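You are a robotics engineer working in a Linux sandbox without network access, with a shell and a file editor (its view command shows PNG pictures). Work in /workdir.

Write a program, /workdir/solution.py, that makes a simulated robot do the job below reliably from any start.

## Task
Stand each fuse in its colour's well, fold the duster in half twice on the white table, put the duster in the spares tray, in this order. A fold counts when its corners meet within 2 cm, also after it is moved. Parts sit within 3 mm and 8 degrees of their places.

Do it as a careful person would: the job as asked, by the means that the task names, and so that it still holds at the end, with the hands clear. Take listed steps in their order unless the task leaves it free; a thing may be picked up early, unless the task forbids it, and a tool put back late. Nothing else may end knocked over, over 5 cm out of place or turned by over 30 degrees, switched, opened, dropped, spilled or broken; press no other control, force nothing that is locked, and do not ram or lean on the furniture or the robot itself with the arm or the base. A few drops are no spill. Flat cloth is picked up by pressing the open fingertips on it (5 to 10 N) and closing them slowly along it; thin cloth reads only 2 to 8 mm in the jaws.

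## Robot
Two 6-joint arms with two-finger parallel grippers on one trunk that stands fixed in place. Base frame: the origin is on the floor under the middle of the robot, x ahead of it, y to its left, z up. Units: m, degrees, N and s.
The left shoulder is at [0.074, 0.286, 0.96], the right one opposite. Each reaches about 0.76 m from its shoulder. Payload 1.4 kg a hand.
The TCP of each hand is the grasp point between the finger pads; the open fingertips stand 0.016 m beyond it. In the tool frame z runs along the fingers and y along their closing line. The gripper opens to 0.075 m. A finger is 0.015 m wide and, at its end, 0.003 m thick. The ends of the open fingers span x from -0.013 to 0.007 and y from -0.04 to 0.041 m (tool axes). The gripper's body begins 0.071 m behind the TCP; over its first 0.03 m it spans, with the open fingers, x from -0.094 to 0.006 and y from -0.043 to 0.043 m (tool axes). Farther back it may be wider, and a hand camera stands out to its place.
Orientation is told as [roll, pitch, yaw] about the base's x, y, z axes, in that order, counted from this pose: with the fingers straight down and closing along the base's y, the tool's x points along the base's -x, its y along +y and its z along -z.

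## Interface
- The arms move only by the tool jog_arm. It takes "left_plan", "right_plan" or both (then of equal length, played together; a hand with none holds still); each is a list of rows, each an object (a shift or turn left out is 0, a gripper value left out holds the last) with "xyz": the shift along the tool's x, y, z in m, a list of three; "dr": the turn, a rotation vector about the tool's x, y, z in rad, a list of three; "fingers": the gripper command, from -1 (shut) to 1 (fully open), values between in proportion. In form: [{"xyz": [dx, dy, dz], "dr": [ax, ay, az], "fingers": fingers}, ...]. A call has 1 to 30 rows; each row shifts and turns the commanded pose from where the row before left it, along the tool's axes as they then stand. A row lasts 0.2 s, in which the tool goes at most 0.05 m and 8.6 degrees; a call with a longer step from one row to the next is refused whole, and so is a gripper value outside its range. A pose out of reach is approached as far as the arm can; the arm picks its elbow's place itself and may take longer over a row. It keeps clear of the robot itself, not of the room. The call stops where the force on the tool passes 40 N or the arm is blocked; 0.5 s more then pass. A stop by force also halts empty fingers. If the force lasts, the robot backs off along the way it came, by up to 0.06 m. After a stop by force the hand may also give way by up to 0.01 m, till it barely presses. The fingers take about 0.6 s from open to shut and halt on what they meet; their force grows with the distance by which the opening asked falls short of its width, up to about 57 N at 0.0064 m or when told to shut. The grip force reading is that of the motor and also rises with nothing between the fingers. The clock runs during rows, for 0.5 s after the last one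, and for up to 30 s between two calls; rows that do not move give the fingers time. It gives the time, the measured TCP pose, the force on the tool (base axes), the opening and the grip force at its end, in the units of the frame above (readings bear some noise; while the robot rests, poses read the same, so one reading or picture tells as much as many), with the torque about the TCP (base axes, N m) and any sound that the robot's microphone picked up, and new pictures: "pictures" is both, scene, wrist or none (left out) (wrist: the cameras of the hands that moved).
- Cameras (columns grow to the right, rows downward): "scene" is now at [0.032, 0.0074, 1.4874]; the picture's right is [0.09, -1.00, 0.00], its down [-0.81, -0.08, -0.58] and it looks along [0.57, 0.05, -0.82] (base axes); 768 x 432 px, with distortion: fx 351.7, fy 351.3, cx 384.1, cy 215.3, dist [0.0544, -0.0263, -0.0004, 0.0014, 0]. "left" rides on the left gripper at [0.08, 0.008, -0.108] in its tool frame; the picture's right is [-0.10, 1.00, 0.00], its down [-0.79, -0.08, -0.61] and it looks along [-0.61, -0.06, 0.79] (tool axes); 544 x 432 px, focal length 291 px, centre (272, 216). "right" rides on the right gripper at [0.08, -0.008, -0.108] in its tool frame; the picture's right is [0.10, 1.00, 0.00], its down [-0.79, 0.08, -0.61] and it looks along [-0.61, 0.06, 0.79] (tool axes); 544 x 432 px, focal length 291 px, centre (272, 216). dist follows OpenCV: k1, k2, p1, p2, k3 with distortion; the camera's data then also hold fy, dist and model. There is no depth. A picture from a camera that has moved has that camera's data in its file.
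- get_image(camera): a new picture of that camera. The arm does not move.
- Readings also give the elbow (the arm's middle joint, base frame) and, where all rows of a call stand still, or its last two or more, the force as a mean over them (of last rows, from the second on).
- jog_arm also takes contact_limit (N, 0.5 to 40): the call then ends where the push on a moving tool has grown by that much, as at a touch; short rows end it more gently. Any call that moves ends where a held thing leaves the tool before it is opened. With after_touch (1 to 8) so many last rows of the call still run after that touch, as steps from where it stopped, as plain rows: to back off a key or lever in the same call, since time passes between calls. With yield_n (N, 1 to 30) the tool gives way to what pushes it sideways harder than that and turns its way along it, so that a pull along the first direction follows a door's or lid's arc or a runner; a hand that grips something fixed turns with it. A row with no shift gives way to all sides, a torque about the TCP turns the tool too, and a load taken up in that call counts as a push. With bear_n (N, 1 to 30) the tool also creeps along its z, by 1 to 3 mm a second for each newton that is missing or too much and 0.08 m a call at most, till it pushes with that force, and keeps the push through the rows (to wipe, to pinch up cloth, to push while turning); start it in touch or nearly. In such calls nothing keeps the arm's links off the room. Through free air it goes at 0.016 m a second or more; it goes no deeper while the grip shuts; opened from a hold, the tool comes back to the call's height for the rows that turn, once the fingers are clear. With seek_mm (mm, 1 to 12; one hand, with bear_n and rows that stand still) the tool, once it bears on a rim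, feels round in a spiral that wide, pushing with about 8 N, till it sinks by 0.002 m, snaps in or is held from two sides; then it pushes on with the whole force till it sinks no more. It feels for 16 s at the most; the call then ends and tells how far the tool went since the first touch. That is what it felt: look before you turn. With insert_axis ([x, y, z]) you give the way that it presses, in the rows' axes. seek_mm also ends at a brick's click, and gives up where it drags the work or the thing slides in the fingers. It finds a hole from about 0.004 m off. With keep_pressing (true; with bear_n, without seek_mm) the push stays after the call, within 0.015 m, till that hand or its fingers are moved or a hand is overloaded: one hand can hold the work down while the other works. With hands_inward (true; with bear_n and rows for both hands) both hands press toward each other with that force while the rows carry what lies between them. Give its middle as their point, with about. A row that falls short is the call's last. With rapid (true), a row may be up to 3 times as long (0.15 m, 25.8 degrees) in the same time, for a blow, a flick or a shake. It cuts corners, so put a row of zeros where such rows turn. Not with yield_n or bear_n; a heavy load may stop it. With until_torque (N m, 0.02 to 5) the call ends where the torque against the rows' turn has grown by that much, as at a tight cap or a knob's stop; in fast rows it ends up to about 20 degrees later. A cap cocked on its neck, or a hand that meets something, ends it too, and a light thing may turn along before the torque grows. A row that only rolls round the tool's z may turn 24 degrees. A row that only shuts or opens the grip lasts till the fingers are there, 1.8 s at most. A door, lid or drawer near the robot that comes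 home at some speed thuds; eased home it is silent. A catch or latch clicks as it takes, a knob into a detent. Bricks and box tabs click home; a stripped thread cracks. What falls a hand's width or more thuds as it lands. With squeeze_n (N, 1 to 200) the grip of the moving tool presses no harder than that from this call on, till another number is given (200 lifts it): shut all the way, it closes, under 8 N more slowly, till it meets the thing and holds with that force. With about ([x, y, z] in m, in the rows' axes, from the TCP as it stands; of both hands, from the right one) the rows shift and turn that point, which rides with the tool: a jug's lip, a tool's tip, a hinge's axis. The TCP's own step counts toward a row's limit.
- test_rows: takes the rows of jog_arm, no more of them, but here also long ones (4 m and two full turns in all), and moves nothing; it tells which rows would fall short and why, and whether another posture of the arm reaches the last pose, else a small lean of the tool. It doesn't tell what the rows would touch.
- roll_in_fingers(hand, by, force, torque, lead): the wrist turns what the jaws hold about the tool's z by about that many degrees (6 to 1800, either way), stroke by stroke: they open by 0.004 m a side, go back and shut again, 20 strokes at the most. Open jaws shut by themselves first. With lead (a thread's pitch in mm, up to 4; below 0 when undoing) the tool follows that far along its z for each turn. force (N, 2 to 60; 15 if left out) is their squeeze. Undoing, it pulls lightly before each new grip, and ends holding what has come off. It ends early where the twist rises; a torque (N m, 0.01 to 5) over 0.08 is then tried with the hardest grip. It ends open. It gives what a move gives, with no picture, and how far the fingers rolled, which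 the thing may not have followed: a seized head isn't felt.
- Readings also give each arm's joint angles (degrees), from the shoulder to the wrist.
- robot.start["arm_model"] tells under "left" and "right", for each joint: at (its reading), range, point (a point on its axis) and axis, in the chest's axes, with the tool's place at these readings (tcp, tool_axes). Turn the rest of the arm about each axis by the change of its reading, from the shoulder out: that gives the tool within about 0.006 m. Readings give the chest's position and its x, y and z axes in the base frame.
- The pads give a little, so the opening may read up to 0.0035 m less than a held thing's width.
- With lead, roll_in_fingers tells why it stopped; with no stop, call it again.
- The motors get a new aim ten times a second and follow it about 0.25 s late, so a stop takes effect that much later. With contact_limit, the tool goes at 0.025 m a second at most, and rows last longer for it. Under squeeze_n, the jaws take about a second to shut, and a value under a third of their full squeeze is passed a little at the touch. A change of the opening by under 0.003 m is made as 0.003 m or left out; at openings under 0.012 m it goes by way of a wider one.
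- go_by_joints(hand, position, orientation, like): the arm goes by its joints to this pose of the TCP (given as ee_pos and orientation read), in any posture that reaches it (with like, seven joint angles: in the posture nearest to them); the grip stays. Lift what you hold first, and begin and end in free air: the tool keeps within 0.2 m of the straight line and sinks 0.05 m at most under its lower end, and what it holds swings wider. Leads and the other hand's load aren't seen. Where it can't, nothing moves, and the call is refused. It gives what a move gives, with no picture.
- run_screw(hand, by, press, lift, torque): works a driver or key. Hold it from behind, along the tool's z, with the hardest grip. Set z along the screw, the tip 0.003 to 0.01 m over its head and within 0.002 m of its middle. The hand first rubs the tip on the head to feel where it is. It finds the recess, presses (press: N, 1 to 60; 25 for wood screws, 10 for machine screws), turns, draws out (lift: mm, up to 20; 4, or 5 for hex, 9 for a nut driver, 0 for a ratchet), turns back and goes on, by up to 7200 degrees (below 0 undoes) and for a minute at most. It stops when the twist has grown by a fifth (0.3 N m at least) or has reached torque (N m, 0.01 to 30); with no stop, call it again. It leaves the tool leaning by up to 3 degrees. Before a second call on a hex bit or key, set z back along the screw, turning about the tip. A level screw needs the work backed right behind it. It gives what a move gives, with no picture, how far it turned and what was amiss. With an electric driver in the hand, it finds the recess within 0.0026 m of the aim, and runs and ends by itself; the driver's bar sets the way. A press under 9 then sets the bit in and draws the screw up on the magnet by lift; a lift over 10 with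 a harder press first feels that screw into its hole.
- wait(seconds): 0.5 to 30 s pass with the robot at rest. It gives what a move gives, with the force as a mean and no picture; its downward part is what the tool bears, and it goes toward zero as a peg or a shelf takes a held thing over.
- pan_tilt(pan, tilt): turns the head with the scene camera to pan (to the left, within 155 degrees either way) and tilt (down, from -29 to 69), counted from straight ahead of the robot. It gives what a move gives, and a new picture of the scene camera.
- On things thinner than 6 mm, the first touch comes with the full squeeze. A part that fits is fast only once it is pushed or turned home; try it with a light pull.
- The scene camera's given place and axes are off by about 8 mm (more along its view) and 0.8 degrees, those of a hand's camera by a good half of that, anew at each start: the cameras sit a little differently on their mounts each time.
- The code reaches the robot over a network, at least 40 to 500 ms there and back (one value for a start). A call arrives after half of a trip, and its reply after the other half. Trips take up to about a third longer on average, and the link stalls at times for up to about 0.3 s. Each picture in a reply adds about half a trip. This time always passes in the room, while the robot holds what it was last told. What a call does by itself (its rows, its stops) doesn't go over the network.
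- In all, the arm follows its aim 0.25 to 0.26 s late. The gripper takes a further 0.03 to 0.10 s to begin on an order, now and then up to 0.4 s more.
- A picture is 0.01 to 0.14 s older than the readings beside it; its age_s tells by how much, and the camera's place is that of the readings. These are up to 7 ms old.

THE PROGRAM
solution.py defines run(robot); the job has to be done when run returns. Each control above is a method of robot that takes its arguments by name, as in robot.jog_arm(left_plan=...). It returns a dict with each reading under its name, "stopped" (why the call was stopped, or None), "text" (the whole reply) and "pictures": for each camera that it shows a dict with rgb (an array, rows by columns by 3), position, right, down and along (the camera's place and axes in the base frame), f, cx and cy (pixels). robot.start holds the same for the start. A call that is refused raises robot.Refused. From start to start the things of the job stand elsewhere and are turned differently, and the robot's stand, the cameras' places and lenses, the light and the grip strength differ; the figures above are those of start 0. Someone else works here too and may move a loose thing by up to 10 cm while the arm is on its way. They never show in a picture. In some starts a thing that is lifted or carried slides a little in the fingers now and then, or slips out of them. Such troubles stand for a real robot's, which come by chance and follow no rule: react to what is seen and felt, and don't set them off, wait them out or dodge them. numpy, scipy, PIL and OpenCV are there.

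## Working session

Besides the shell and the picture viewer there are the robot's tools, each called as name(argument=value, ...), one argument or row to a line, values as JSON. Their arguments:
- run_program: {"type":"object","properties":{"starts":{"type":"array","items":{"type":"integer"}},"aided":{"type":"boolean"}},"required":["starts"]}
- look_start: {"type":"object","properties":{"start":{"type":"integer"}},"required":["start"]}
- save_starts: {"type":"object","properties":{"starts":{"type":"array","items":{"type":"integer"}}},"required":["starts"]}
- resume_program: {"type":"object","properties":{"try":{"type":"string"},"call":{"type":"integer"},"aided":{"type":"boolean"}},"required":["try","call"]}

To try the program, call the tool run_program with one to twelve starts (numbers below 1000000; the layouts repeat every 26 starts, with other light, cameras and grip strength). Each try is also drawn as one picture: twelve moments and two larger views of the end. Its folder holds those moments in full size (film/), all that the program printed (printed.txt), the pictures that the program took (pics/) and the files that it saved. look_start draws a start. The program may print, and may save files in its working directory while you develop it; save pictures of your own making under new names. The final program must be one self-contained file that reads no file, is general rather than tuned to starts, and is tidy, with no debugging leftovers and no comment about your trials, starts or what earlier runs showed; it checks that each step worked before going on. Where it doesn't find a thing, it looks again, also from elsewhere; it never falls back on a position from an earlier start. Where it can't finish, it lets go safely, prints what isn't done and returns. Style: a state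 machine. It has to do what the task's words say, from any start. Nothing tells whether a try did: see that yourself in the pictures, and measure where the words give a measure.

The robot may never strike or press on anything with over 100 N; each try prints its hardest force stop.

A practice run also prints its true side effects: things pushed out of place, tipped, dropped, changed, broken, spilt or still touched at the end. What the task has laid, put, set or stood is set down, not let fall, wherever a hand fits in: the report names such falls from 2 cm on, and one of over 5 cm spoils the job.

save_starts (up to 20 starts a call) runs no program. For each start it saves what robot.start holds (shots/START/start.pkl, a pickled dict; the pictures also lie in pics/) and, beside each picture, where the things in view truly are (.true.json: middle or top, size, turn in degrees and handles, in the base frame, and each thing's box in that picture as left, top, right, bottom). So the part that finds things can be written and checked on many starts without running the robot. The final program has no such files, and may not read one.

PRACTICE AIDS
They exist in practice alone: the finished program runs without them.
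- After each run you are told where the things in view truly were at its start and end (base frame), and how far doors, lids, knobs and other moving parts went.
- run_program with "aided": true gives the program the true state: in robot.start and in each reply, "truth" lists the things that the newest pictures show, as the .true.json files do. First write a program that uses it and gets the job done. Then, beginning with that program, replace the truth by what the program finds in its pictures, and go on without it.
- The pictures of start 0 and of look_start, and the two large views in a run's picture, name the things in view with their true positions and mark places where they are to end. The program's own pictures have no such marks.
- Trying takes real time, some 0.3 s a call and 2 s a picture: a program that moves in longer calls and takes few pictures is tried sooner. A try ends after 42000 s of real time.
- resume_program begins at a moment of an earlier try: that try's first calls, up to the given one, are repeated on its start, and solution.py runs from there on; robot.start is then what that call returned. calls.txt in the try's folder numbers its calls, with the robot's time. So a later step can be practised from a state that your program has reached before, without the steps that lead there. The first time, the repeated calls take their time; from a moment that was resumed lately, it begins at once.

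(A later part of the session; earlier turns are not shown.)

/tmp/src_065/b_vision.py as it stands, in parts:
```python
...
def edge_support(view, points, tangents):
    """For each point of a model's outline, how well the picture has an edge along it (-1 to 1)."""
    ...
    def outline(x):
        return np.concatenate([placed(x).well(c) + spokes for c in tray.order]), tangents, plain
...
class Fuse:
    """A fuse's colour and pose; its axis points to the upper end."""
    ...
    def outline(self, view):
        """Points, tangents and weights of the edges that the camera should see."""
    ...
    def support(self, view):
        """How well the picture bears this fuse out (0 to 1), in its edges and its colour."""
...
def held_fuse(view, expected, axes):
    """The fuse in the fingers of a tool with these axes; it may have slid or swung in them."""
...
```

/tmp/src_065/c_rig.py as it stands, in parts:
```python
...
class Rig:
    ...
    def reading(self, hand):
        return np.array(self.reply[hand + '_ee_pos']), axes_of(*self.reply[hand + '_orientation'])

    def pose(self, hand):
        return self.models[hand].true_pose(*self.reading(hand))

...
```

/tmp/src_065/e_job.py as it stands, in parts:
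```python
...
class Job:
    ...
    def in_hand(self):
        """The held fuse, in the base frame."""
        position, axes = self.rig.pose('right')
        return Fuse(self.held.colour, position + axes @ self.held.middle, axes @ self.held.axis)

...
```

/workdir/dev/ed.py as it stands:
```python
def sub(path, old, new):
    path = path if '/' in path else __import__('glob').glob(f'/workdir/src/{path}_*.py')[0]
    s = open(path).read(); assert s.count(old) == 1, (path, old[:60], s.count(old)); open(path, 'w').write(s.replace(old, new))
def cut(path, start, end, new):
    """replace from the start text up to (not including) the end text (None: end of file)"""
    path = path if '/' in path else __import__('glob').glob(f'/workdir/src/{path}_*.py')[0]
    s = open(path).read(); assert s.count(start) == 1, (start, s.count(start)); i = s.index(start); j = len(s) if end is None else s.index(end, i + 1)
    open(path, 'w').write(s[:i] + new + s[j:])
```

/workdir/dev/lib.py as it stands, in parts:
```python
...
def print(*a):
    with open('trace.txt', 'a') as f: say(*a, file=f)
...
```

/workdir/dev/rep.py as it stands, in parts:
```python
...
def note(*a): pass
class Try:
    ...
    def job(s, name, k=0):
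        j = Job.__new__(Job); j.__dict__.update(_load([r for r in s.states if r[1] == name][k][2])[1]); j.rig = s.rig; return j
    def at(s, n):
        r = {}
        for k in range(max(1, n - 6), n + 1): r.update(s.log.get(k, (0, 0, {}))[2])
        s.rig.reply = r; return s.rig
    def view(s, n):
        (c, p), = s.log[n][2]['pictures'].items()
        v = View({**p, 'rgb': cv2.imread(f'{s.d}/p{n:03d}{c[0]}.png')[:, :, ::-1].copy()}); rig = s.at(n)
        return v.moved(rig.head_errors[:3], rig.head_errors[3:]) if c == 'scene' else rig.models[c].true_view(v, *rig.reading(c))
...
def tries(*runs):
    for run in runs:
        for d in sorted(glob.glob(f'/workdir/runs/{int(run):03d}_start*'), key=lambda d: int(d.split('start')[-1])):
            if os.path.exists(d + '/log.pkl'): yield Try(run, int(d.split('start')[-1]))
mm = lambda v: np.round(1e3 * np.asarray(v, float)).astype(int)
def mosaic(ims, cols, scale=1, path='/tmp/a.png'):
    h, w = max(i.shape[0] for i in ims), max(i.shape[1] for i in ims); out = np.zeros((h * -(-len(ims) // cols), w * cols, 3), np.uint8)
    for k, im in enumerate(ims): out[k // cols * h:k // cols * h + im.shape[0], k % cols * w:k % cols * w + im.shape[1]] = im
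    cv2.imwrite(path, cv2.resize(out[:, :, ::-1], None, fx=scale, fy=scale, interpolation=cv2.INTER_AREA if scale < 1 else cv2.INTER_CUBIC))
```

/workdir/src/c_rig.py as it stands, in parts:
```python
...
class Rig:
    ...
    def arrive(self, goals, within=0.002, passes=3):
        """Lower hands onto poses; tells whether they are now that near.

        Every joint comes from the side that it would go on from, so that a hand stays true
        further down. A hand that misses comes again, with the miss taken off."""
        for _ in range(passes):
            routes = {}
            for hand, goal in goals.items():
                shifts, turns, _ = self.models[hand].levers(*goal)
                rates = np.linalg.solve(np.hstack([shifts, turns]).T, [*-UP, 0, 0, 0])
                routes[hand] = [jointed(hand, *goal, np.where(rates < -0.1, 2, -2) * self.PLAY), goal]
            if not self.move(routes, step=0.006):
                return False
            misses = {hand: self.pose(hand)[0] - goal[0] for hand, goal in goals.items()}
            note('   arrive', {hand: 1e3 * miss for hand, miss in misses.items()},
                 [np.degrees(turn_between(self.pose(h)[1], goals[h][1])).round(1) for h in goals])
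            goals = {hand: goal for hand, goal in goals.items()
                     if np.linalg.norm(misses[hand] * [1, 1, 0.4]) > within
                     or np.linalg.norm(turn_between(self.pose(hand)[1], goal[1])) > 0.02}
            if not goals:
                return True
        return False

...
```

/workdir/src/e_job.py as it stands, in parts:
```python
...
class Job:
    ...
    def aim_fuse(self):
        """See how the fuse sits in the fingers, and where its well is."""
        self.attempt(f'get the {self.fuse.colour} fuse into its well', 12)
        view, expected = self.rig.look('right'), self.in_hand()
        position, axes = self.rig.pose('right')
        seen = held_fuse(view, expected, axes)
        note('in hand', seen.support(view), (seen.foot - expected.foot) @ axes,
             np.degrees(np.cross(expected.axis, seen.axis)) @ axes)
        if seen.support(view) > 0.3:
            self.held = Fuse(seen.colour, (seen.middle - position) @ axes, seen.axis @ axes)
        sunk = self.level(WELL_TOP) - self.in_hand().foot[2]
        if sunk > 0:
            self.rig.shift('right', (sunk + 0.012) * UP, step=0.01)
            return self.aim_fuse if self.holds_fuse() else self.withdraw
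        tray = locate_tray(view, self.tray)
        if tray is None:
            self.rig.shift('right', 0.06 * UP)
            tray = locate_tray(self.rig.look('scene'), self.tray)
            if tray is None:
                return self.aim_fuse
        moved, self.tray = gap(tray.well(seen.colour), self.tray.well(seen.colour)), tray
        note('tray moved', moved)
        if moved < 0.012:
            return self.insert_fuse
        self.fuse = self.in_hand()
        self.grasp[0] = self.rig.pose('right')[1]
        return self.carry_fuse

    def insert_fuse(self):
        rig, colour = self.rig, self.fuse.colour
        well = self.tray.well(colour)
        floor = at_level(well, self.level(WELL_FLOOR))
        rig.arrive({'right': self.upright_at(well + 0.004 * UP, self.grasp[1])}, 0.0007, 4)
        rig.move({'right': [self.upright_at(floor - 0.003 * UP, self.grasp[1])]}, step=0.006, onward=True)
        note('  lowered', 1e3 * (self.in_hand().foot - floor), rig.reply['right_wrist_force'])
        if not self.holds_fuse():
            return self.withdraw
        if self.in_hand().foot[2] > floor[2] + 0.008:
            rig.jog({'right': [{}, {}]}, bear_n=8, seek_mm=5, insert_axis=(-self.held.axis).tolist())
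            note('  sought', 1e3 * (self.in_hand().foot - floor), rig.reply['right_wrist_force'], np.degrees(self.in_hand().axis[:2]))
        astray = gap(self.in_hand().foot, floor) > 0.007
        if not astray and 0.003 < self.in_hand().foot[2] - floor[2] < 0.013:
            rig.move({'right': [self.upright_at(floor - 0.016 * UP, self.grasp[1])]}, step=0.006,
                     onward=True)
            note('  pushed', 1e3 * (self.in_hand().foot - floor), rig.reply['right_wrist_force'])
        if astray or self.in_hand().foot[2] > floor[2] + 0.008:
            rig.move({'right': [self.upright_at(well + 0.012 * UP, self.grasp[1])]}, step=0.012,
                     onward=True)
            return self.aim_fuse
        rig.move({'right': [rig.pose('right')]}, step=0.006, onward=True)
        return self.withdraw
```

```bash
cd /workdir && cat src/b_vision.py; cat dev/rep.py dev/ed.py dev/f6.py
```

```text
# --------------------------------------------------------------------------- colours and edges

def colour_masks(rgb):
    """For each colour of the rings and fuses, and the duster's orange: where a picture has it."""
    hsv = cv2.cvtColor(np.float32(rgb).reshape(1, -1, 3), cv2.COLOR_RGB2HSV).reshape(np.shape(rgb))
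    hue, saturation, value = hsv[..., 0], hsv[..., 1], hsv[..., 2]
    vivid = (saturation > 0.3) & (value > 45)
    return {'white': (saturation < 0.25) & (value > 105),
            'red': vivid & ((hue < 11) | (hue > 320)),
            'orange': vivid & (hue >= 11) & (hue < 37),
            'yellow': vivid & (hue >= 37) & (hue < 75),
            'green': vivid & (hue >= 90) & (hue < 180),
            'blue': vivid & (saturation > 0.42) & (hue >= 200) & (hue < 260)}


def colour_name(samples):
    """The name of the colour that most of some pixels have, if it is a ring's or fuse's."""
    masks = colour_masks(samples)
    return next((colour for colour in COLOURS if masks[colour].mean() > 0.5), None)


def edge_field(image, soft=0.025):
    """Edges as complex numbers: the length (up to 1) tells how plain, half the angle the normal."""
    logs = cv2.GaussianBlur(np.log(image.astype(np.float32) + 20), (0, 0), 0.7)
    slope = (cv2.Scharr(logs, -1, 1, 0) + 1j * cv2.Scharr(logs, -1, 0, 1)) / 32
    field = (slope ** 2).mean(2)
    return np.dstack([field.real, field.imag]) / (np.abs(field) + soft ** 2)[..., None]


def edge_support(view, points, tangents):
    """For each point of a model's outline, how well the picture has an edge along it (-1 to 1)."""
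    if view.edges is None:
        view.edges = edge_field(view.rgb)
    run = view.project(points + 1e-3 * tangents) - view.project(points)
    angle = 2 * np.arctan2(run[..., 1], run[..., 0])
    seen = view.sample(points, view.edges)
    return -(seen[..., 0] * np.cos(angle) + seen[..., 1] * np.sin(angle)) * view.shows(points)


def fit_outline(view, outline, spread, reaches=(6, 3, 2)):
    """Draw a model's outline (points, tangents and weights) onto the nearest edges in a picture.

    Gives the model's parameters, which start from zero and are held to it by their spread."""
    x, image = np.zeros(len(spread)), view.rgb.astype(np.float32)
    for reach in reaches:
        points, tangents, weights = outline(x)
        pixels = view.project(points)
        normals = (view.project(points + 1e-3 * tangents) - pixels)[:, ::-1] * [1, -1]
        normals /= np.linalg.norm(normals, axis=1, keepdims=True) + 1e-9
        steps = np.arange(-reach - 1, reach + 1.01, 0.25)
        grid = (pixels[:, None] + steps[:, None] * normals[:, None]).astype(np.float32)
        profiles = cv2.remap(image, grid, None, cv2.INTER_CUBIC, borderMode=cv2.BORDER_REPLICATE)
        slopes = np.linalg.norm(profiles[:, 8:] - profiles[:, :-8], axis=2)
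        best = (slopes * (1 - 0.5 * (steps[4:-4] / reach) ** 2)).argmax(1)
        targets = pixels + steps[4:-4][best, None] * normals
        trust = weights * view.shows(points, 3) * np.minimum(slopes.max(1) / 50, 1)

        def misfit(x):
            offsets = ((view.project(outline(x)[0]) - targets) * normals).sum(1)
            return np.concatenate([trust * offsets, x / spread])
        x = robust_fit(misfit, x, spread, scale=reach / 4, rounds=4)
    return x


def robust_fit(misfit, x, spread, scale, rounds):
    """Least squares that heeds large misfits less; the last len(x) misfits are plain priors."""
    for _ in range(rounds):
        now = misfit(x)
        slopes = np.array([misfit(x + step) - now for step in np.diag(spread) * 1e-3]).T * 1e3
        weights = (1 + (now / scale) ** 2) ** -0.5
        weights[-len(x):] = 1
        x = x - spread * np.linalg.lstsq(slopes * weights[:, None], now * weights, rcond=None)[0]
    return x


def circle(radius, count=36):
    """Points round a level circle about the origin, and their tangents."""
    angles = np.linspace(0, 2 * np.pi, count, False)
    spokes = np.stack([np.cos(angles), np.sin(angles), 0 * angles], 1)
    return radius * spokes, np.cross(UP, spokes)


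# -------------------------------------------------------------------------------------- the tray

def find_rings(view, tray=None):
    """The empty wells' rings that are wholly in view: {colour: pixels of the outer edge}.

    A rough place of the tray tells how large they have to look."""
    zoom = 3
    value = cv2.resize(view.rgb.max(2), None, fx=zoom, fy=zoom, interpolation=cv2.INTER_CUBIC)
    found = {}
    for level in (125, 150, 105, 175, 85):
        outlines, tree = cv2.findContours((value > level).astype(np.uint8), cv2.RETR_CCOMP,
                                          cv2.CHAIN_APPROX_NONE)
        for hole, (_, _, _, parent) in zip(outlines, tree[0] if outlines else ()):
            if parent < 0 or len(hole) < 25:
                continue
            rim = outlines[parent]
            if not 0.12 < cv2.contourArea(hole) / cv2.contourArea(rim) < 0.48:
                continue
            (middle, size, _), hole_middle = cv2.fitEllipse(rim), cv2.fitEllipse(hole)[0]
            roundness = np.pi * size[0] * size[1] / 4 / cv2.contourArea(rim)
            if (abs(roundness - 1) > 0.008 + 0.8 / size[0]
                    or np.hypot(*np.subtract(middle, hole_middle)) > 0.12 * size[0]):
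                continue
            rim = (rim[np.linspace(0, len(rim), 20, False).astype(int), 0] - 1) / zoom
            width = tray and np.ptp(view.on_level(rim, tray.origin[2]), axis=0)[:2]
            if tray and np.abs(width / (2 * RING_RADIUS) - 1).max() > 0.4:
                continue
            band = np.round(rim + 0.22 * (rim.mean(0) - rim)).astype(int)
            colour = colour_name(view.rgb[band[:, 1], band[:, 0]])
            if colour and value[int(middle[1]), int(middle[0])] < 75:
                found.setdefault(colour, rim)
    return found


def tray_from_rings(view, rings):
    """A first placing of the tray from a view of three or more of its rings, or None."""
    rays = {c: view.on_level(rim.mean(0), view.position[2] - 1) - view.position
            for c, rim in rings.items()}
    order = sorted(rays, key=lambda c: -rays[c][1])
    if len(order) < 3:
        return None
    row = np.array([rays[c] for c in order])
    steps = np.linalg.norm(np.diff(row, axis=0), axis=1)
    places = np.cumsum([0, *np.round(steps / steps.min())])
    step, first = np.polyfit(places, row, 1)
    if places[-1] > 4 or np.abs(first + places[:, None] * step - row).max() > 0.15 * steps.min():
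        return None
    middle = (first + step * places[-1] / 2) * WELL_PITCH / np.linalg.norm(step)
    return Tray(view.position + middle, heading(step) + 90, order)


def ring_misfit(view, rings, tray):
    """How far, in pixels, the edges seen lie from the rings of this tray."""
    misfit = [np.zeros(0)]
    for colour, rim in rings.items():
        well = tray.well(colour)
        radii = np.linalg.norm(view.on_level(rim, well[2]) - well, axis=1)
        misfit.append((radii - RING_RADIUS) * view.focal[0] / np.linalg.norm(well - view.position))
    return np.concatenate(misfit)


def locate_tray(view, tray):
    """The tray as it lies now, near its last place, from what is seen of its rings; or None."""
    plan = Plan(tray.origin, 0.26, 0.002)
    masks, seen = colour_masks(view.sample(plan.points)), view.shows(plan.points)
    radii = np.hypot(*np.mgrid[-14:15, -14:15]) * plan.cell
    band = (radii > WELL_RADIUS) & (radii < RING_RADIUS)
    beyond = (radii > RING_RADIUS + 0.001) & (radii < RING_RADIUS + 0.005)
    kernel = np.float32(band / band.sum() - 1.3 * beyond / beyond.sum())
    rings = {c: np.maximum(cv2.filter2D(np.float32(masks[c] & seen), -1, kernel), 0)
             for c in tray.order}
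    best, found = 0.8, None
    for change in sorted(range(-30, 31, 2), key=abs):
        turned, score = Tray(tray.origin, tray.yaw + change, tray.order), 0
        for colour, ring in rings.items():
            dx, dy = (turned.well(colour) - tray.origin)[:2] / plan.cell
            score = score + cv2.warpAffine(ring, np.array([[1, 0, -dx], [0, 1, -dy]]), ring.shape)
        if score.max() > best + 0.01:
            best, row_column = score.max(), np.unravel_index(score.argmax(), score.shape)
            found = Tray(plan.point(row_column[::-1]), turned.yaw, tray.order)
    if found is None:
        return None
    spokes, tangents = circle(RING_RADIUS)
    tangents = np.tile(tangents, (len(tray.order), 1))
    plain = np.concatenate([colour_masks(view.sample(found.well(c) + 0.8 * spokes))[c]
                            & ~colour_masks(view.sample(found.well(c) + 1.2 * spokes))[c]
                            for c in tray.order])

    def placed(x):
        return Tray(found.origin + [x[0], x[1], 0], found.yaw + x[2], tray.order)

    def outline(x):
        return np.concatenate([placed(x).well(c) + spokes for c in tray.order]), tangents, plain
    return placed(fit_outline(view, outline, np.array([0.005, 0.005, 2.0]), (4, 2)))


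def fingertip_pixels(rgb, expected):
    """The pixels of the two dark fingertips against a light ground, or None."""
    value, zoom, tips = rgb.max(2).astype(np.float32), 4, []
    for left, top in np.round(expected).astype(int) - 30:
        patch = cv2.resize(value[top:top + 75, left:left + 60], None, fx=zoom, fy=zoom,
                           interpolation=cv2.INTER_CUBIC)
        dark, light = np.percentile(patch, [3, 70])
        labels = ndimage.label(patch < (dark + light) / 2)[0]
        if light < 1.5 * dark or not labels[-1].any():
            return None
        rows, columns = np.nonzero(labels == np.bincount(labels[-1][labels[-1] > 0]).argmax())
        end = columns[rows < rows.min() + 2 * zoom]
        if rows.min() == 0 or np.ptp(end) > 12 * zoom:
            return None
        tips.append([left + (end.mean() - 1.5) / zoom, top + (rows.min() - 2) / zoom])
    return np.array(tips)


# ------------------------------------------------------------------------------------- the fuses

class Fuse:
    """A fuse's colour and pose; its axis points to the upper end."""

    def __init__(self, colour, middle, axis=UP, hidden_below=0.0):
        self.colour, self.middle, self.axis = colour, np.asarray(middle, float), unit(axis)
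        self.hidden_below, self.lies = hidden_below, abs(self.axis[2]) < 0.1
        self.top = self.middle + FUSE_LENGTH / 2 * self.axis
        self.foot = self.middle - FUSE_LENGTH / 2 * self.axis

    def spokes(self, view, angles):
        """Unit vectors across the axis, counted from the side that faces the camera."""
        sight = view.position - self.middle
        facing = unit(sight - self.axis * (sight @ self.axis))
        return np.outer(np.cos(angles), facing) + np.outer(np.sin(angles), np.cross(self.axis, facing))

    def outline(self, view):
        """Points, tangents and weights of the edges that the camera should see."""
        sight = view.position - self.middle
        across = np.linalg.norm(np.cross(sight, self.axis))
        limb = np.arccos(min(FUSE_RADIUS / max(across, 1e-6), 1))
        end, rim = FUSE_LENGTH / 2, FUSE_LENGTH / 2 - FUSE_CAP
        front, whole = np.linspace(-limb, limb, 13)[1:-1], np.linspace(0, 2 * np.pi, 20, False)
        face = min(abs(unit(sight) @ self.axis) * 2, 1)
        flank = min(across / np.linalg.norm(sight) * 2.5, 1)
        near = np.sign(sight @ self.axis)
        parts = []
        for along, radius, angles, weight in (
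                (near * (end - FUSE_BEVEL), FUSE_RADIUS - FUSE_BEVEL, whole, face),
                (near * end, FUSE_DOT, whole[::2], face), (near * rim, FUSE_RADIUS, front, flank),
                (-near * rim, FUSE_BODY, front, flank),
                (-near * (end - FUSE_BEVEL), FUSE_RADIUS - FUSE_BEVEL, front, 0.5 * flank)):
            spokes = self.spokes(view, angles)
            parts.append((self.middle + along * self.axis + radius * spokes,
                          np.cross(self.axis, spokes), np.full(len(angles), weight)))
        line = self.middle + np.outer(np.linspace(-0.9 * end, 0.9 * end, 12), self.axis)
        for spoke in self.spokes(view, [-limb, limb]):
            parts.append((line + FUSE_BODY * spoke, np.tile(self.axis, (12, 1)), np.full(12, flank)))
        points, tangents, weights = (np.concatenate(part) for part in zip(*parts))
        return points, tangents, weights * (points[:, 2] > self.hidden_below)

    def support(self, view):
        """How well the picture bears this fuse out (0 to 1), in its edges and its colour."""
        points, tangents, weights = self.outline(view)
        along = np.linspace(-0.7, 0.7, 5)[:, None, None] * (FUSE_LENGTH / 2 - FUSE_CAP) * self.axis
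        body = self.middle + along + FUSE_RADIUS * self.spokes(view, [-0.5, 0, 0.5])
        share = colour_masks(view.sample(body[body[..., 2] > self.hidden_below]))[self.colour].mean()
        sight = unit(view.position - self.middle)
        if abs(sight @ self.axis) > 0.7:
            dot = self.top + circle(0.5 * FUSE_DOT, 6)[0]
            share = max(share, colour_masks(view.sample(dot))[self.colour].mean() - 0.2)
        return (edge_support(view, points, tangents) @ weights / weights.sum()) * min(1, share / 0.6)

    def fitted(self, view, shifts, turns=(), reaches=(6, 3, 2)):
        """This fuse, fitted to a picture; it may shift and turn by about the vectors given."""
        def placed(x):
            return Fuse(self.colour, self.middle + x[:len(shifts)] @ np.array(shifts),
                        turn(x[len(shifts):] @ np.reshape(turns, (-1, 3))) @ self.axis,
                        self.hidden_below)
        return placed(fit_outline(view, lambda x: placed(x).outline(view),
                                  np.ones(len(shifts) + len(turns)), reaches))


def peaks(score, least):
    """The rows and columns of a score's peaks, the highest first."""
    cells = np.argwhere((score == ndimage.maximum_filter(score, 15)) & (score > least))
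    return sorted(cells, key=lambda cell: -score[tuple(cell)])


def standing_fuses(view, middle, half):
    """The upright fuses whose tops lie round about middle, the plainest first: (support, fuse)."""
    plan = Plan(middle, half, 0.001)
    field = edge_field(view.sample(plan.points)) * view.shows(plan.points)[..., None]
    reach = np.arange(-14, 15)
    offsets = reach[None] + 1j * reach[:, None]
    score = 0
    for radius, weight in ((FUSE_RADIUS, 0.65), (FUSE_DOT, 0.35)):
        band = np.exp(-0.5 * (np.abs(offsets) - radius / plan.cell) ** 2 / 0.7 ** 2)
        kernel = weight * band / band.sum() * np.exp(2j * np.angle(offsets))
        score = score + sum(cv2.filter2D(field[..., k], -1, part.astype(np.float32))
                            for k, part in enumerate((kernel.real, kernel.imag)))
    found = []
    for row, column in peaks(score, 0.28)[:25]:
        top = plan.point([column, row])
        colour = colour_name(view.sample(top + circle(0.5 * FUSE_DOT, 8)[0]))
        cap = np.median(view.sample(top + circle(0.72 * FUSE_RADIUS, 12)[0]), 0)
        if colour and np.ptp(cap) < 0.3 * cap.max() and cap.max() > 70:
            fuse = Fuse(colour, top - FUSE_LENGTH / 2 * UP)
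            fuse = fuse.fitted(view, 0.002 * np.eye(3)[:2], reaches=(2,))
            found.append((min(fuse.support(view), 1.3 * score[row, column]), fuse))
    return sorted(found, key=lambda f: -f[0])


def lying_fuses(view, middle, half):
    """The fuses whose axes lie level round about middle, the plainest first: (support, fuse)."""
    plan = Plan(middle, half, 0.0015)
    field = edge_field(view.sample(plan.points)) * view.shows(plan.points)[..., None]
    patch, bearings, scores = Plan(np.zeros(3), 0.033, plan.cell), range(0, 180, 6), []
    for bearing in bearings:
        ahead, aside = Frame(np.zeros(3), bearing).local(patch.points)
        flanks = [np.exp(-0.5 * ((aside - side * 1.07 * FUSE_RADIUS) / plan.cell) ** 2)
                  * (np.abs(ahead) < FUSE_LENGTH / 2) for side in (-1, 1)]
        along = np.float32(-field @ toward(2 * bearing)[:2])
        scores.append(np.minimum(*[cv2.filter2D(along, -1, band / band.sum()) for band in flanks]))
    found, best = [], np.argmax(scores, 0)
    for row, column in peaks(np.max(scores, 0), 0.2)[:20]:
        centre, axis = plan.point([column, row]), toward(bearings[best[row, column]])
        colour = colour_name(view.sample(centre + circle(0.4 * FUSE_RADIUS, 8)[0]))
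        if colour:
            fuse = max((Fuse(colour, centre + 0.002 * slide * axis, axis) for slide in range(-6, 7)),
                       key=lambda fuse: fuse.support(view))
            fuse = fuse.fitted(view, 0.002 * np.eye(3)[:2], [0.05 * UP], (3, 2))
            body, *caps = [view.sample(fuse.middle + along * fuse.axis + 0.009 * UP + circle(0.004, 8)[0]).mean(0)
                           for along in (0, -0.022, 0.022)]
            if all(np.ptp(cap) < 0.3 * cap.max() and (colour != 'white' or cap.sum() < 0.92 * body.sum())
                   for cap in caps):
                found.append((0.8 * fuse.support(view), fuse))
    return sorted(found, key=lambda f: -f[0])


def held_fuse(view, expected, axes):
    """The fuse in the fingers of a tool with these axes; it may have slid or swung in them."""
    def guesses(slides, swings):
        return sorted((Fuse(expected.colour, expected.middle + slide * expected.axis + aside * axes[:, 0],
                            turn(swing * axes[:, 1]) @ expected.axis)
                       for slide in slides for swing in swings for aside in np.arange(-8, 9) * 0.001),
                      key=lambda fuse: -fuse.support(view))

    def fitted(fuse, slide, swing):
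        return fuse.fitted(view, (axes * [0.002, 0.001, slide]).T, (axes * [0.005, swing, 0]).T[:2], (3, 2))

    firm = fitted(guesses([0], [0])[0], 0.0003, 0.006)
    if firm.support(view) > 0.6:
        return firm
    slid = [fitted(fuse, 0.001, 0.02)
            for fuse in guesses(np.arange(-0.027, 0.007, 0.003), np.arange(-0.24, 0.25, 0.08))[:4]]
    return max([firm] + slid, key=lambda fuse: fuse.support(view) + 0.1 * (fuse is firm))
"""Offline access to a try: T = Try(run, start); T.view(n), T.corners(n), T.tips(hand, n), T.job(state)"""
import glob, re, pickle, sys, os
src = ''.join(open(f).read() for f in sorted(glob.glob('/workdir/src/[a-y]_*.py'))) + open('/workdir/dev/wrap.py').read()
exec(src, globals())
def note(*a): pass
class Try:
    def __init__(s, run, start):
        s.d = f'/workdir/runs/{int(run):03d}_start{start}'; s.start = start; s.run = run
        s.log = pickle.load(open(s.d + '/log.pkl', 'rb')); s.trace = open(s.d + '/trace.txt').read(); s.lines = s.trace.split('\n')
        s.states = [l.split() for l in open(s.d + '/states.txt')]
        s.rig = Rig.__new__(Rig); s.rig.__dict__.update(_load(s.states[-1][2])[2])
    def job(s, name, k=0):
        j = Job.__new__(Job); j.__dict__.update(_load([r for r in s.states if r[1] == name][k][2])[1]); j.rig = s.rig; return j
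    def at(s, n):
        r = {}
        for k in range(max(1, n - 6), n + 1): r.update(s.log.get(k, (0, 0, {}))[2])
        s.rig.reply = r; return s.rig
    def view(s, n):
        (c, p), = s.log[n][2]['pictures'].items()
        v = View({**p, 'rgb': cv2.imread(f'{s.d}/p{n:03d}{c[0]}.png')[:, :, ::-1].copy()}); rig = s.at(n)
        return v.moved(rig.head_errors[:3], rig.head_errors[3:]) if c == 'scene' else rig.models[c].true_view(v, *rig.reading(c))
    def corners(s, n):
        for k in range(n, 0, -1):
            for t in s.log.get(k, (0, 0, {}))[2].get('truth') or []:
                if t['name'] == 'duster': return np.array(t['own_corners'])
    def pics(s, pattern, cam='', nth=0):
        """Pictures before and after the line."""
        i = [i for i, l in enumerate(s.lines) if re.search(pattern, l)][nth]
        P = [(j, int(m[1])) for j, l in enumerate(s.lines) for m in [re.match(r'\s*#(\d+) pic ' + cam, l)] if m]
        return [n for j, n in P if j < i], [n for j, n in P if j > i]
def tries(*runs):
    for run in runs:
        for d in sorted(glob.glob(f'/workdir/runs/{int(run):03d}_start*'), key=lambda d: int(d.split('start')[-1])):
            if os.path.exists(d + '/log.pkl'): yield Try(run, int(d.split('start')[-1]))
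mm = lambda v: np.round(1e3 * np.asarray(v, float)).astype(int)
def mosaic(ims, cols, scale=1, path='/tmp/a.png'):
    h, w = max(i.shape[0] for i in ims), max(i.shape[1] for i in ims); out = np.zeros((h * -(-len(ims) // cols), w * cols, 3), np.uint8)
    for k, im in enumerate(ims): out[k // cols * h:k // cols * h + im.shape[0], k % cols * w:k % cols * w + im.shape[1]] = im
    cv2.imwrite(path, cv2.resize(out[:, :, ::-1], None, fx=scale, fy=scale, interpolation=cv2.INTER_AREA if scale < 1 else cv2.INTER_CUBIC))
def sub(path, old, new):
    path = path if '/' in path else __import__('glob').glob(f'/workdir/src/{path}_*.py')[0]
    s = open(path).read(); assert s.count(old) == 1, (path, old[:60], s.count(old)); open(path, 'w').write(s.replace(old, new))
def cut(path, start, end, new):
    """replace from the start text up to (not including) the end text (None: end of file)"""
    path = path if '/' in path else __import__('glob').glob(f'/workdir/src/{path}_*.py')[0]
    s = open(path).read(); assert s.count(start) == 1, (start, s.count(start)); i = s.index(start); j = len(s) if end is None else s.index(end, i + 1)
    open(path, 'w').write(s[:i] + new + s[j:])
"""fold 2: shift at the raise, grip, landing and result"""
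exec(open('/workdir/dev/rep.py').read())
M=np.array([toward(15),toward(105),UP])
f=lambda v: '('+' '.join(map(str,np.atleast_1d(mm(v))))+')'
for T in tries(*sys.argv[1:]):
    if 'landed' not in T.trace: continue
    try:
        S={r[1]:int(r[0]) for r in T.states[::-1]}
        a=T.pics('corner right','right',-1)
        n0=T.pics('t=.* raise_end','right')[1][0]; n1=T.pics('t=.* take_corners','right')[1][0]
        shift=M@(T.corners(n1)[2]-T.corners(n0)[2]); m=re.search(r'   end .* (0\.\d+)$',T.trace,re.M)
        nl=T.pics('landed','right')[0][-1]; ne=T.pics('landed','scene')[1][0]; ns=T.pics('t=.* fold_over','scene')[1][0]
        c=T.corners(nl); rig=T.at(nl); rel=M@((c[1]+c[2])/2-rig.fingertips('right')); tip=M@(rig.fingertips('right')-(c[0]+c[3])/2)
        e=T.corners(ne); sv=re.findall(r'^survey \[.*\] (\S+) size (\S+) (\S+)',T.trace[T.trace.index('landed'):],re.M)[0]
        R=np.array([toward(float(sv[0])),toward(float(sv[0])+90),UP])
        print(T.start,'shift',f(shift[:2]),'seen',m and mm(float(m[1])),'jaw',round(1e3*rig.opening('right'),1),'inset',f([np.hypot(rel[0],rel[2]),rel[1]]),'tip',f(tip[:2]),'slid',f((M@(e[3]-c[3]))[:2]),'fin',f((R@(e[1]+e[2]-e[0]-e[3])/2)[:2]),'spread',round(1e3*max(np.linalg.norm(a-b) for a in e for b in e)),'z',f(e[:,2].max()-.74),'yaw',round(float(sv[0])),'size',f([float(x) for x in sv[1:]]))
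    except Exception as ex: print(T.start,repr(ex))
```

```bash
cd /workdir && cat > /tmp/e.py <<'EOF'
from ed import *
sub('c', """        for _ in range(passes):
            routes = {}
            for hand, goal in goals.items():
""", """        for again in range(passes):
            routes = {}
            for hand, goal in goals.items():
                if again:
                    self.aim[hand] = self.reading(hand), self.aim[hand][1]
""")
cut('e', "        if self.in_hand().foot[2] > floor[2] + 0.008:\n            rig.jog", "        astray = gap", "")
sub('e', "0.0007, 4)", "0.0007, 6)")
EOF
PYTHONPATH=dev python /tmp/e.py; grep -n "t=\|in hand\|lowered\|sought\|pushed\|seated?\|grasped" runs/065_start491/trace.txt | cut -c1-170 | sed -n 1,200p | awk '/white/{f=1} f' | head -90
```

```text
189:seated? white white 0.01747 0.001399
192:seated? white white 0.03727 0.0008115
201:seated? white white 0 0
203:#173 t=384 choose_fuse
204:#173 t=384 approach_fuse
208:#175 t=390 grasp_fuse
212:grasped [-0.007 -0.0008 -0.0204] 0.0208
213:#180 t=401 carry_fuse
214:#181 t=404 aim_fuse
216:in hand 0.6253 [-0.0014 -0 -0.0001] [0.0764 0.2615 0.0003]
218:#182 t=404 insert_fuse
223:  lowered [-0.552 0.4603 13.7736] (1.2, 0.1, 10.1)
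225:  sought [-0.0848 0.8485 13.7351] (-2.3, -0.8, 7.8) [1.9819 1.0335]
226:#189 t=434 aim_fuse
228:in hand 0.6284 [-0.0005 -0.0004 -0.0001] [0.0794 0.1946 0.0002]
229:#191 t=436 aim_fuse
231:in hand 0.5987 [0.0007 0.0002 -0.0001] [0.0381 0.1622 0.0003]
232:#193 t=438 aim_fuse
234:in hand 0.6216 [-0.0008 0.0002 -0.0001] [0.0315 0.219 0.0005]
236:#194 t=438 insert_fuse
241:  lowered [-4.3438 1.8731 14.4126] (1.5, -0.4, 10.4)
243:  sought [-3.6596 2.4917 14.0415] (-2.2, -0.5, 7.8) [2.4206 0.7396]
244:#201 t=468 aim_fuse
246:in hand 0.623 [0.0018 0.0002 -0.0001] [-0.0726 0.0687 0.001]
247:#203 t=470 aim_fuse
249:in hand 0.6118 [-0.0011 -0.0004 -0.0001] [0.0515 0.1394 -0.0002]
250:#205 t=471 aim_fuse
252:in hand 0.6337 [0.0007 0.0002 -0.0001] [0.0424 0.212 0.0002]
254:#206 t=471 insert_fuse
259:  lowered [-0.6779 2.7005 -2.0612] (-0.9, -0.4, 1.6)
260:#212 t=484 withdraw
261:#214 t=487 survey_fuses
263:seated? green green 0.5356 0.00196
264:seated? blue blue 0.5758 0.001034
265:seated? yellow yellow 0.4715 0.001796
266:seated? white white 0.1525 0.005002
269:#216 t=490 search_fuses
271:seated? white white -0.07385 0.0004244
274:seated? white white 0.2455 0.0006138
276:#220 t=497 choose_fuse
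277:#220 t=497 approach_fuse
281:#222 t=504 grasp_fuse
285:grasped [-0.005 -0.0002 -0.0244] 0.0208
286:#227 t=516 carry_fuse
287:#228 t=521 aim_fuse
289:in hand 0.6708 [0.0001 0.0002 -0.0001] [-0.0548 0.2101 -0.0006]
291:#229 t=521 insert_fuse
296:  lowered [-2.9363 -0.839 14.8217] (2.8, 0.1, 14.6)
298:  sought [-2.5669 -0.4905 15.2885] (-1.2, -2.8, 7.2) [2.372 1.293]
299:#236 t=551 aim_fuse
301:in hand 0.635 [0.0005 -0.0004 -0.0001] [-0.1435 0.06 -0.001]
302:#238 t=552 aim_fuse
304:in hand 0.4872 [-0.0009 0.0009 -0] [0.0081 0.1109 -0.0003]
305:#240 t=555 aim_fuse
307:in hand 0.6766 [-0.0011 0 -0.0002] [-0.0193 0.1821 -0.0007]
309:#241 t=555 insert_fuse
314:  lowered [1.5652 3.3289 -0.3476] (0.4, -2.3, 7)
315:#247 t=568 withdraw
316:#249 t=570 survey_fuses
318:seated? green green 0.5301 0.001656
319:seated? red red 0.5243 0.0007679
320:seated? blue blue 0.5752 0.000964
321:seated? yellow yellow 0.4722 0.001791
322:seated? white white 0.1373 0.00521
325:#251 t=574 search_fuses
327:seated? white white 0.1986 0.001225
332:seated? white white -0.1276 0.0005026
335:seated? white white 0 0
342:seated? white yellow 0 0
345:seated? white white 0 0
348:#268 t=607 survey_fuses
350:seated? green green 0.5871 0.0006469
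351:seated? red red 0.6031 0.0004724
352:seated? blue blue 0.6457 0.000677
353:seated? yellow yellow 0.4994 0.0009952
356:#270 t=614 search_fuses
362:seated? white white 0.2448 0.001973
364:#276 t=625 choose_fuse
365:#276 t=625 choose_places
367:#276 t=625 survey_duster
371:#278 t=630 pinch_heap
380:#284 t=643 drop_step
383:#286 t=647 survey_duster
386:#289 t=656 pinch_heap
400:#298 t=685 spread
406:#304 t=704 survey_duster
409:#307 t=713 pinch_edge
421:#316 t=733 lift_edge
424:#318 t=737 lay_half
430:#322 t=748 fold_back
```

```bash
cd /workdir && grep -n "t=\|in hand\|lowered\|sought\|pushed\|grasped\|^fuse\|arrive" runs/065_start491/trace.txt | cut -c1-150 | awk -F: '$1<200' | tail -75
```

```text
74:   arrive {right: [-1.7765 4.8053 -6.9263]} ([-0.2 -0.8 -0.1])
75:   arrive {right: [-1.5223 4.7032 -7.4508]} ([-0.2 -0.6 -0.2])
76:   arrive {right: [-2.6151 4.7361 -7.2937]} ([-0.3 -0.8 -0.2])
77:  lowered [-2.8129 4.6272 13.0308] (0.5, 0.4, 14.7)
79:  sought [-2.3689 5.3616 13.9857] (-3.2, -0.2, 7.4) [2.1685 0.531]
80:#88 t=197 aim_fuse
82:in hand 0.6759 [-0 0 -0.0002] [-0.0225 0.3094 -0.0012]
83:#90 t=198 aim_fuse
85:in hand 0.7068 [-0 0.0001 -0.0002] [-0.0747 0.2381 -0.0005]
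86:#92 t=200 aim_fuse
88:in hand 0.7045 [0.0004 0.0001 -0.0001] [0.0269 0.233 -0.0016]
90:#93 t=200 insert_fuse
91:   arrive {right: [1.9 2.2812 4.2503]} ([-1 1 0.1])
92:   arrive {right: [-1.3588 3.4375 -4.4958]} ([-1 0 -0])
93:   arrive {right: [-1.546 2.1472 -3.3874]} ([-0.6 -0.1 -0.1])
94:   arrive {right: [-2.6831 2.3824 -6.2925]} ([-0.8 -0.6 -0])
95:  lowered [-1.9744 2.9038 14.3416] (-1.8, -0.4, 8.6)
97:  sought [0.8689 0.1002 0.5028] (1, 0.3, 0.2) [-3.0074 -1.377]
98:#100 t=230 withdraw
99:#102 t=233 survey_fuses
105:#104 t=236 choose_fuse
106:#104 t=236 approach_fuse
109:fuse blue [0.4256 -0.3886 0.7608] moved 0.00237
110:#106 t=241 grasp_fuse
111:   arrive {right: [-2.7479 -2.1881 -1.6076]} ([0.3 -0.4 0.2])
112:   arrive {right: [-0.8515 0.589 -0.5588]} ([-0.1 -0.3 -0.1])
113:grasped [-0.0067 -0.0013 -0.0196] 0.0212
114:#110 t=249 carry_fuse
115:#111 t=253 aim_fuse
117:in hand 0.649 [0.0002 -0 -0.0001] [-0.0111 0.2746 -0.0001]
119:#112 t=253 insert_fuse
120:   arrive {right: [-1.4384 0.9225 -1.0849]} ([-0.2 -0.2 0.1])
121:   arrive {right: [-4.0076 0.3736 -5.9374]} ([-0 -0.6 -0])
122:   arrive {right: [-1.202 0.8998 -3.3823]} ([-0.1 -0.2 -0.1])
123:   arrive {right: [-2.4571 0.7226 -4.3274]} ([0 -0.3 -0.1])
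124:  lowered [0.0062 1.3215 -1.9081] (1.4, -0.8, 1.5)
125:#118 t=266 withdraw
126:#120 t=269 survey_fuses
132:#122 t=272 choose_fuse
133:#122 t=272 approach_fuse
136:fuse white [0.4267 -0.3059 0.7608] moved 0.00278
137:#124 t=276 grasp_fuse
138:   arrive {right: [-4.7339 0.1843 -2.2288]} ([-0.4 -0.5 0.2])
139:   arrive {right: [-2.9225 0.8129 -3.6523]} ([-0.4 -0.6 0.1])
140:   arrive {right: [-4.3654 2.7786 -2.7231]} ([-0.4 -0.6 -0.2])
141:grasped [-0.0109 -0.0009 -0.0223] 0.0208
142:#129 t=287 carry_fuse
143:#130 t=291 aim_fuse
145:in hand 0.4191 [-0.0005 -0.0001 0.0055] [-0.0367 8.6035 -0.0007]
146:#132 t=294 aim_fuse
148:in hand 0.386 [-0.0009 -0.0002 0] [-0.0206 -0.079 0.0028]
150:#133 t=294 insert_fuse
151:   arrive {right: [-0.9888 0.9146 0.4756]} ([0.3 0.1 -0.3])
152:   arrive {right: [-2.7193 2.1929 -2.3954]} ([-0.4 -0.3 -0.2])
153:   arrive {right: [-2.18 1.6842 -1.999]} ([-0.4 -0.5 -0.2])
154:   arrive {right: [-2.1462 1.4897 -3.2172]} ([-0.3 -0.2 -0.1])
155:  lowered [-3.0068 1.6281 10.2844] (-0.7, 0, 6.5)
157:  sought [-2.4408 2.1461 11.6371] (-1.5, -1.4, 6.5) [-2.918 0.2278]
158:  pushed [-2.5108 1.5644 8.4241] (-4.1, 0.3, 16.5)
159:#141 t=327 aim_fuse
161:in hand 0.4154 [-0.0039 0 0.0086] [-0.0681 -0.3082 0.0092]
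162:#143 t=330 aim_fuse
164:in hand 0.3849 [-0.0008 -0.0003 -0] [-0.0231 -0.0338 0.003]
165:#145 t=332 aim_fuse
167:in hand 0.4378 [0.0002 0.0001 0] [-0.0394 -0.0791 0.0051]
169:#146 t=332 insert_fuse
170:   arrive {right: [-0.7658 4.9271 2.7469]} ([-0.4 -0 -0.1])
171:   arrive {right: [-1.2549 4.0718 -0.8902]} ([-0.3 -0.3 0.3])
172:   arrive {right: [-0.1922 2.1789 -0.4658]} ([-0.2 -0.1 0.1])
173:   arrive {right: [0.0398 2.8437 -0.7483]} ([-0.1 -0.3 0.1])
174:  lowered [-0.179 2.8814 3.1766] (-1.1, 0.1, 2)
175:  pushed [-0.2023 2.8853 2.2846] (-0.3, 0.5, 9.7)
176:#153 t=348 withdraw
177:#155 t=351 survey_fuses
183:#157 t=353 search_fuses
```

```bash
cd /workdir && cat > /tmp/v.py <<'EOF'
exec(open('/workdir/dev/rep.py').read())
T=Try(65,491)
ns=[int(m) for m in re.findall(r'#(\d+) pic right',T.trace) if 129<int(m)<147]
print(ns)
ims=[]
for n in ns:
    v=T.view(n); rig=T.at(n); p,ax=rig.pose('right')
    tr=[t for t in T.log[n][2].get('truth',[]) if 'white' in t['name'] and 'fuse' in t['name']]
    print(n,tr[:1], p)
    ims.append(v.rgb[130:400,150:400].copy())
mosaic(ims,5,1.2)
EOF
python /tmp/v.py | cut -c1-400
```

```text
[131, 133, 142, 144, 146]
131 [{'name': 'white spare fuse', 'centre': [0.53, -0.38, 0.799], 'size': [0.022, 0.022, 0.058], 'yaw': -70.0, 'tilt': 0, 'foot_top_z': [0.77, 0.828]}] [ 0.5054 -0.3934  0.7953]
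133 [{'name': 'white spare fuse', 'centre': [0.529, -0.38, 0.809], 'size': [0.022, 0.022, 0.058], 'yaw': -70.0, 'tilt': 1, 'foot_top_z': [0.779, 0.838]}] [ 0.5046 -0.393   0.8049]
142 [{'name': 'white spare fuse', 'centre': [0.518, -0.379, 0.799], 'size': [0.022, 0.022, 0.058], 'yaw': -70.0, 'tilt': 6, 'foot_top_z': [0.769, 0.829]}] [ 0.4931 -0.3915  0.7943]
144 [{'name': 'white spare fuse', 'centre': [0.51, -0.377, 0.805], 'size': [0.022, 0.022, 0.058], 'yaw': -70.0, 'tilt': 4, 'foot_top_z': [0.776, 0.835]}] [ 0.4842 -0.3895  0.802 ]
146 [{'name': 'white spare fuse', 'centre': [0.507, -0.376, 0.817], 'size': [0.022, 0.022, 0.058], 'yaw': -70.0, 'tilt': 3, 'foot_top_z': [0.787, 0.847]}] [ 0.4818 -0.3887  0.8139]
```

View /tmp/a.png

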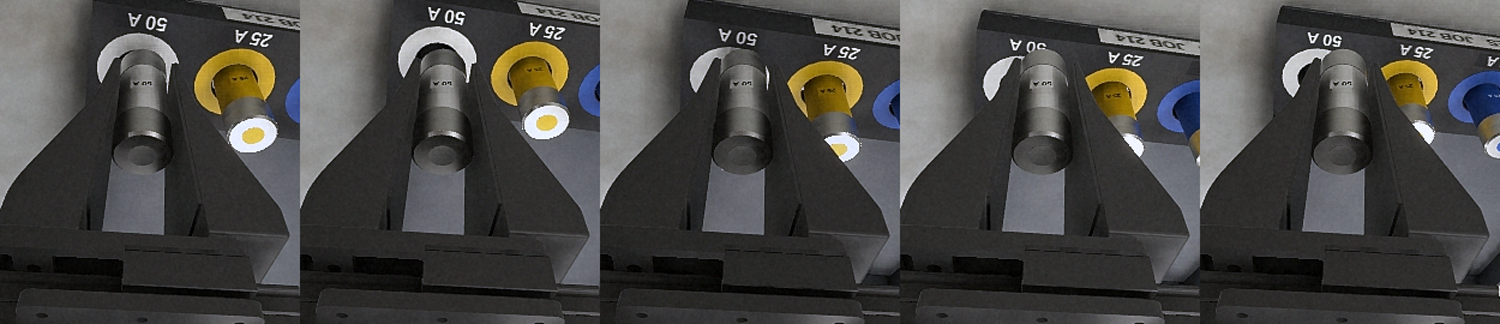

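```bash
cd /workdir && cat > dev/h1.py <<'EOF'
exec(open('/workdir/dev/rep.py').read())
old=Fuse.support
def edges(self, view):
    points, tangents, weights = self.outline(view)
    return edge_support(view, points, tangents) @ weights / weights.sum()
for T in tries(*sys.argv[1:]):
    S=[r for r in T.states if r[1]=='aim_fuse']; last=None
    for k,r in enumerate(S):
        n=int(r[0])+1
        try: v=T.view(n)
        except Exception: continue
        j=T.job('aim_fuse',k); T.at(n); exp=j.in_hand()
        if exp.colour==last: continue
        last=exp.colour
        tr=[t for t in T.log[n][2].get('truth',[]) if t['name']==exp.colour+' spare fuse']
        if not tr: continue
        out=[]
        for f in (old,edges):
            Fuse.support=f; s=held_fuse(v,exp,T.rig.pose('right')[1]); out.append((round(s.support(v),2),mm(s.middle-tr[0]['centre']).tolist(),round(np.degrees(np.arccos(s.axis[2])))))
        e=mm(exp.middle-tr[0]['centre'])
        if out[0][0]<.58 or np.abs(np.subtract(out[0][1],out[1][1])).max()>1: print(T.start,n,exp.colour,'exp',e,'tilt',tr[0].get('tilt'),*out)
EOF
time python dev/h1.py 64 65
```

```text
444 57 white exp [-10   5 -16] tilt 0 (np.float64(0.53), [-11, 4, -16], 1) (np.float64(0.53), [-11, 4, -16], 1)
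451 39 white exp [-9  2  0] tilt 1 (np.float64(0.56), [-9, 2, 0], 0) (np.float64(0.56), [-9, 2, 0], 0)
457 159 white exp [-2 14 -7] tilt 0 (np.float64(0.33), [-1, 14, -7], 1) (np.float64(0.5), [-1, 14, -7], 1)
458 107 white exp [-21  -6  -5] tilt 0 (np.float64(0.52), [-20, -5, -5], 0) (np.float64(0.52), [-20, -5, -5], 0)
464 110 white exp [-10   4  -4] tilt 0 (np.float64(0.51), [-11, 4, -4], 0) (np.float64(0.51), [-11, 4, -4], 0)
477 40 white exp [-10   1  -5] tilt 1 (np.float64(0.55), [-10, 2, -5], 0) (np.float64(0.55), [-10, 2, -5], 0)
489 39 blue exp [-18  -2   5] tilt 1 (np.float64(0.56), [-18, -2, 4], 1) (np.float64(0.56), [-18, -2, 4], 1)
491 131 white exp [-13 -11 -11] tilt 0 (np.float64(0.42), [-9, -11, -17], 9) (np.float64(0.46), [-13, -11, -11], 1)
492 56 white exp [-8  3 -9] tilt 1 (np.float64(0.55), [-7, 3, -9], 1) (np.float64(0.55), [-7, 3, -9], 1)
500 67 white exp [1 4 2] tilt 2 (np.float64(0.47), [3, 4, 2], 1) (np.float64(0.47), [3, 4, 2], 1)
500 223 green exp [0 5 3] tilt 180 (np.float64(0.57), [0, 5, 3], 0) (np.float64(0.57), [0, 5, 3], 0)
523 81 white exp [-3  5  4] tilt 1 (np.float64(0.49), [-1, 4, 3], 0) (np.float64(0.49), [-1, 4, 3], 0)
528 172 white exp [ 1  5 -1] tilt 179 (np.float64(0.51), [-1, 5, -1], 1) (np.float64(0.51), [-1, 5, -1], 1)
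532 97 green exp [-16   4   2] tilt 1 (np.float64(0.55), [-16, 4, 2], 0) (np.float64(0.55), [-16, 4, 2], 0)
real	1m16.092s
user	1m13.468s
sys	0m0.522s
```

```bash
cd /workdir && cat > /tmp/e.py <<'EOF'
from ed import *
sub('b', '''    def support(self, view):
        """How well the picture bears this fuse out (0 to 1), in its edges and its colour."""
        points, tangents, weights = self.outline(view)
''', '''    def edge_fit(self, view):
        """How well the picture bears this fuse's edges out (0 to 1)."""
        points, tangents, weights = self.outline(view)
        return edge_support(view, points, tangents) @ weights / weights.sum()

    def support(self, view):
        """How well the picture bears this fuse out (0 to 1), in its edges and its colour."""
''')
sub('b', "return (edge_support(view, points, tangents) @ weights / weights.sum()) * min(1, share / 0.6)", "return self.edge_fit(view) * min(1, share / 0.6)")
sub('b', "key=lambda fuse: -fuse.support(view))\n\n    def fitted", "key=lambda fuse: -fuse.edge_fit(view))\n\n    def fitted")
sub('b', "if firm.support(view) > 0.6:", "if firm.edge_fit(view) > 0.6:")
sub('b', "fuse.support(view) + 0.1 * (fuse is firm)", "fuse.edge_fit(view) + 0.1 * (fuse is firm)")
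sub('e', "note('in hand', seen.support(view)", "note('in hand', seen.edge_fit(view)")
sub('e', "        if seen.support(view) > 0.3:", "        if seen.edge_fit(view) > 0.3:")
EOF
PYTHONPATH=dev python /tmp/e.py; cat > dev/h2.py <<'EOF'
exec(open('/workdir/dev/rep.py').read())
rows=collections.defaultdict(list)
for T in tries(*sys.argv[1:]):
    n=cam=None; z={}
    for l in T.lines:
        m=re.match(r'\s*#(\d+) pic (\w+)',l)
        if m:
            n,cam=int(m[1]),m[2]
            for t in T.log[n][2].get('truth',[]):
                if 'spare fuse' in t['name']: z[t['name'].split()[0]]=t['centre'][2]
        m=re.match(r'seated\? (\w+) (\w+) (\S+) (\S+)',l)
        if m and m[1]==m[2] and m[1] in z: rows[cam,m[1]=='white',abs(z[m[1]]-.773)<.002].append((float(m[3]),float(m[4]),T.start,n))
for k,v in sorted(rows.items()):
    a=np.array(v); print(k,len(a),'support',np.percentile(a[:,0],[0,2,10,50,100]).round(2),'gap',mm(np.percentile(a[:,1],[50,90,100])), sorted(v)[:4] if k[2] else sorted(v)[-5:])
EOF
python dev/h2.py 64 65
```

```text
('right', False, False) 5 support [-0.1  -0.09 -0.06  0.    0.01] gap [1 1 1] [(-0.09608, 0.001329, 489, 80), (-0.000602, 0.0009712, 523, 74), (0.0, 0.0, 489, 74), (0.0, 0.0, 498, 400), (0.005938, 0.001434, 489, 84)]
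('right', False, True) 37 support [-0.06 -0.02  0.03  0.71  0.82] gap [2 4 4] [(-0.05958, 0.0002619, 528, 112), (-0.002588, 0.001211, 457, 150), (0.005125, 0.0, 457, 118), (0.02032, 0.001435, 457, 120)]
('right', True, False) 14 support [-0.13 -0.11 -0.05  0.    0.25] gap [0 1 2] [(0.01747, 0.001399, 491, 163), (0.03727, 0.0008115, 491, 165), (0.1986, 0.001225, 491, 253), (0.2448, 0.001973, 491, 276), (0.2455, 0.0006138, 491, 220)]
('right', True, True) 2 support [0.07 0.08 0.09 0.18 0.28] gap [2 2 2] [(0.07445, 0.001993, 442, 138), (0.2793, 0.001951, 457, 182)]
('scene', False, False) 1 support [-0.07 -0.07 -0.07 -0.07 -0.07] gap [0 0 0] [(-0.06889, 0.0003837, 491, 104)]
('scene', False, True) 324 support [0.4  0.42 0.47 0.64 0.79] gap [1 1 2] [(0.3993, 0.0009752, 498, 369), (0.4132, 0.0003815, 455, 178), (0.4157, 0.0005058, 483, 86), (0.4187, 0.0005774, 459, 161)]
('scene', True, False) 2 support [0.14 0.14 0.14 0.14 0.15] gap [5 5 5] [(0.1373, 0.00521, 491, 251), (0.1525, 0.005002, 491, 216)]
('scene', True, True) 72 support [0.29 0.31 0.33 0.38 0.49] gap [1 1 1] [(0.2914, 0.0003611, 457, 176), (0.3052, 0.0003313, 457, 207), (0.3122, 0.001246, 455, 101), (0.3143, 0.001108, 444, 94)]
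```

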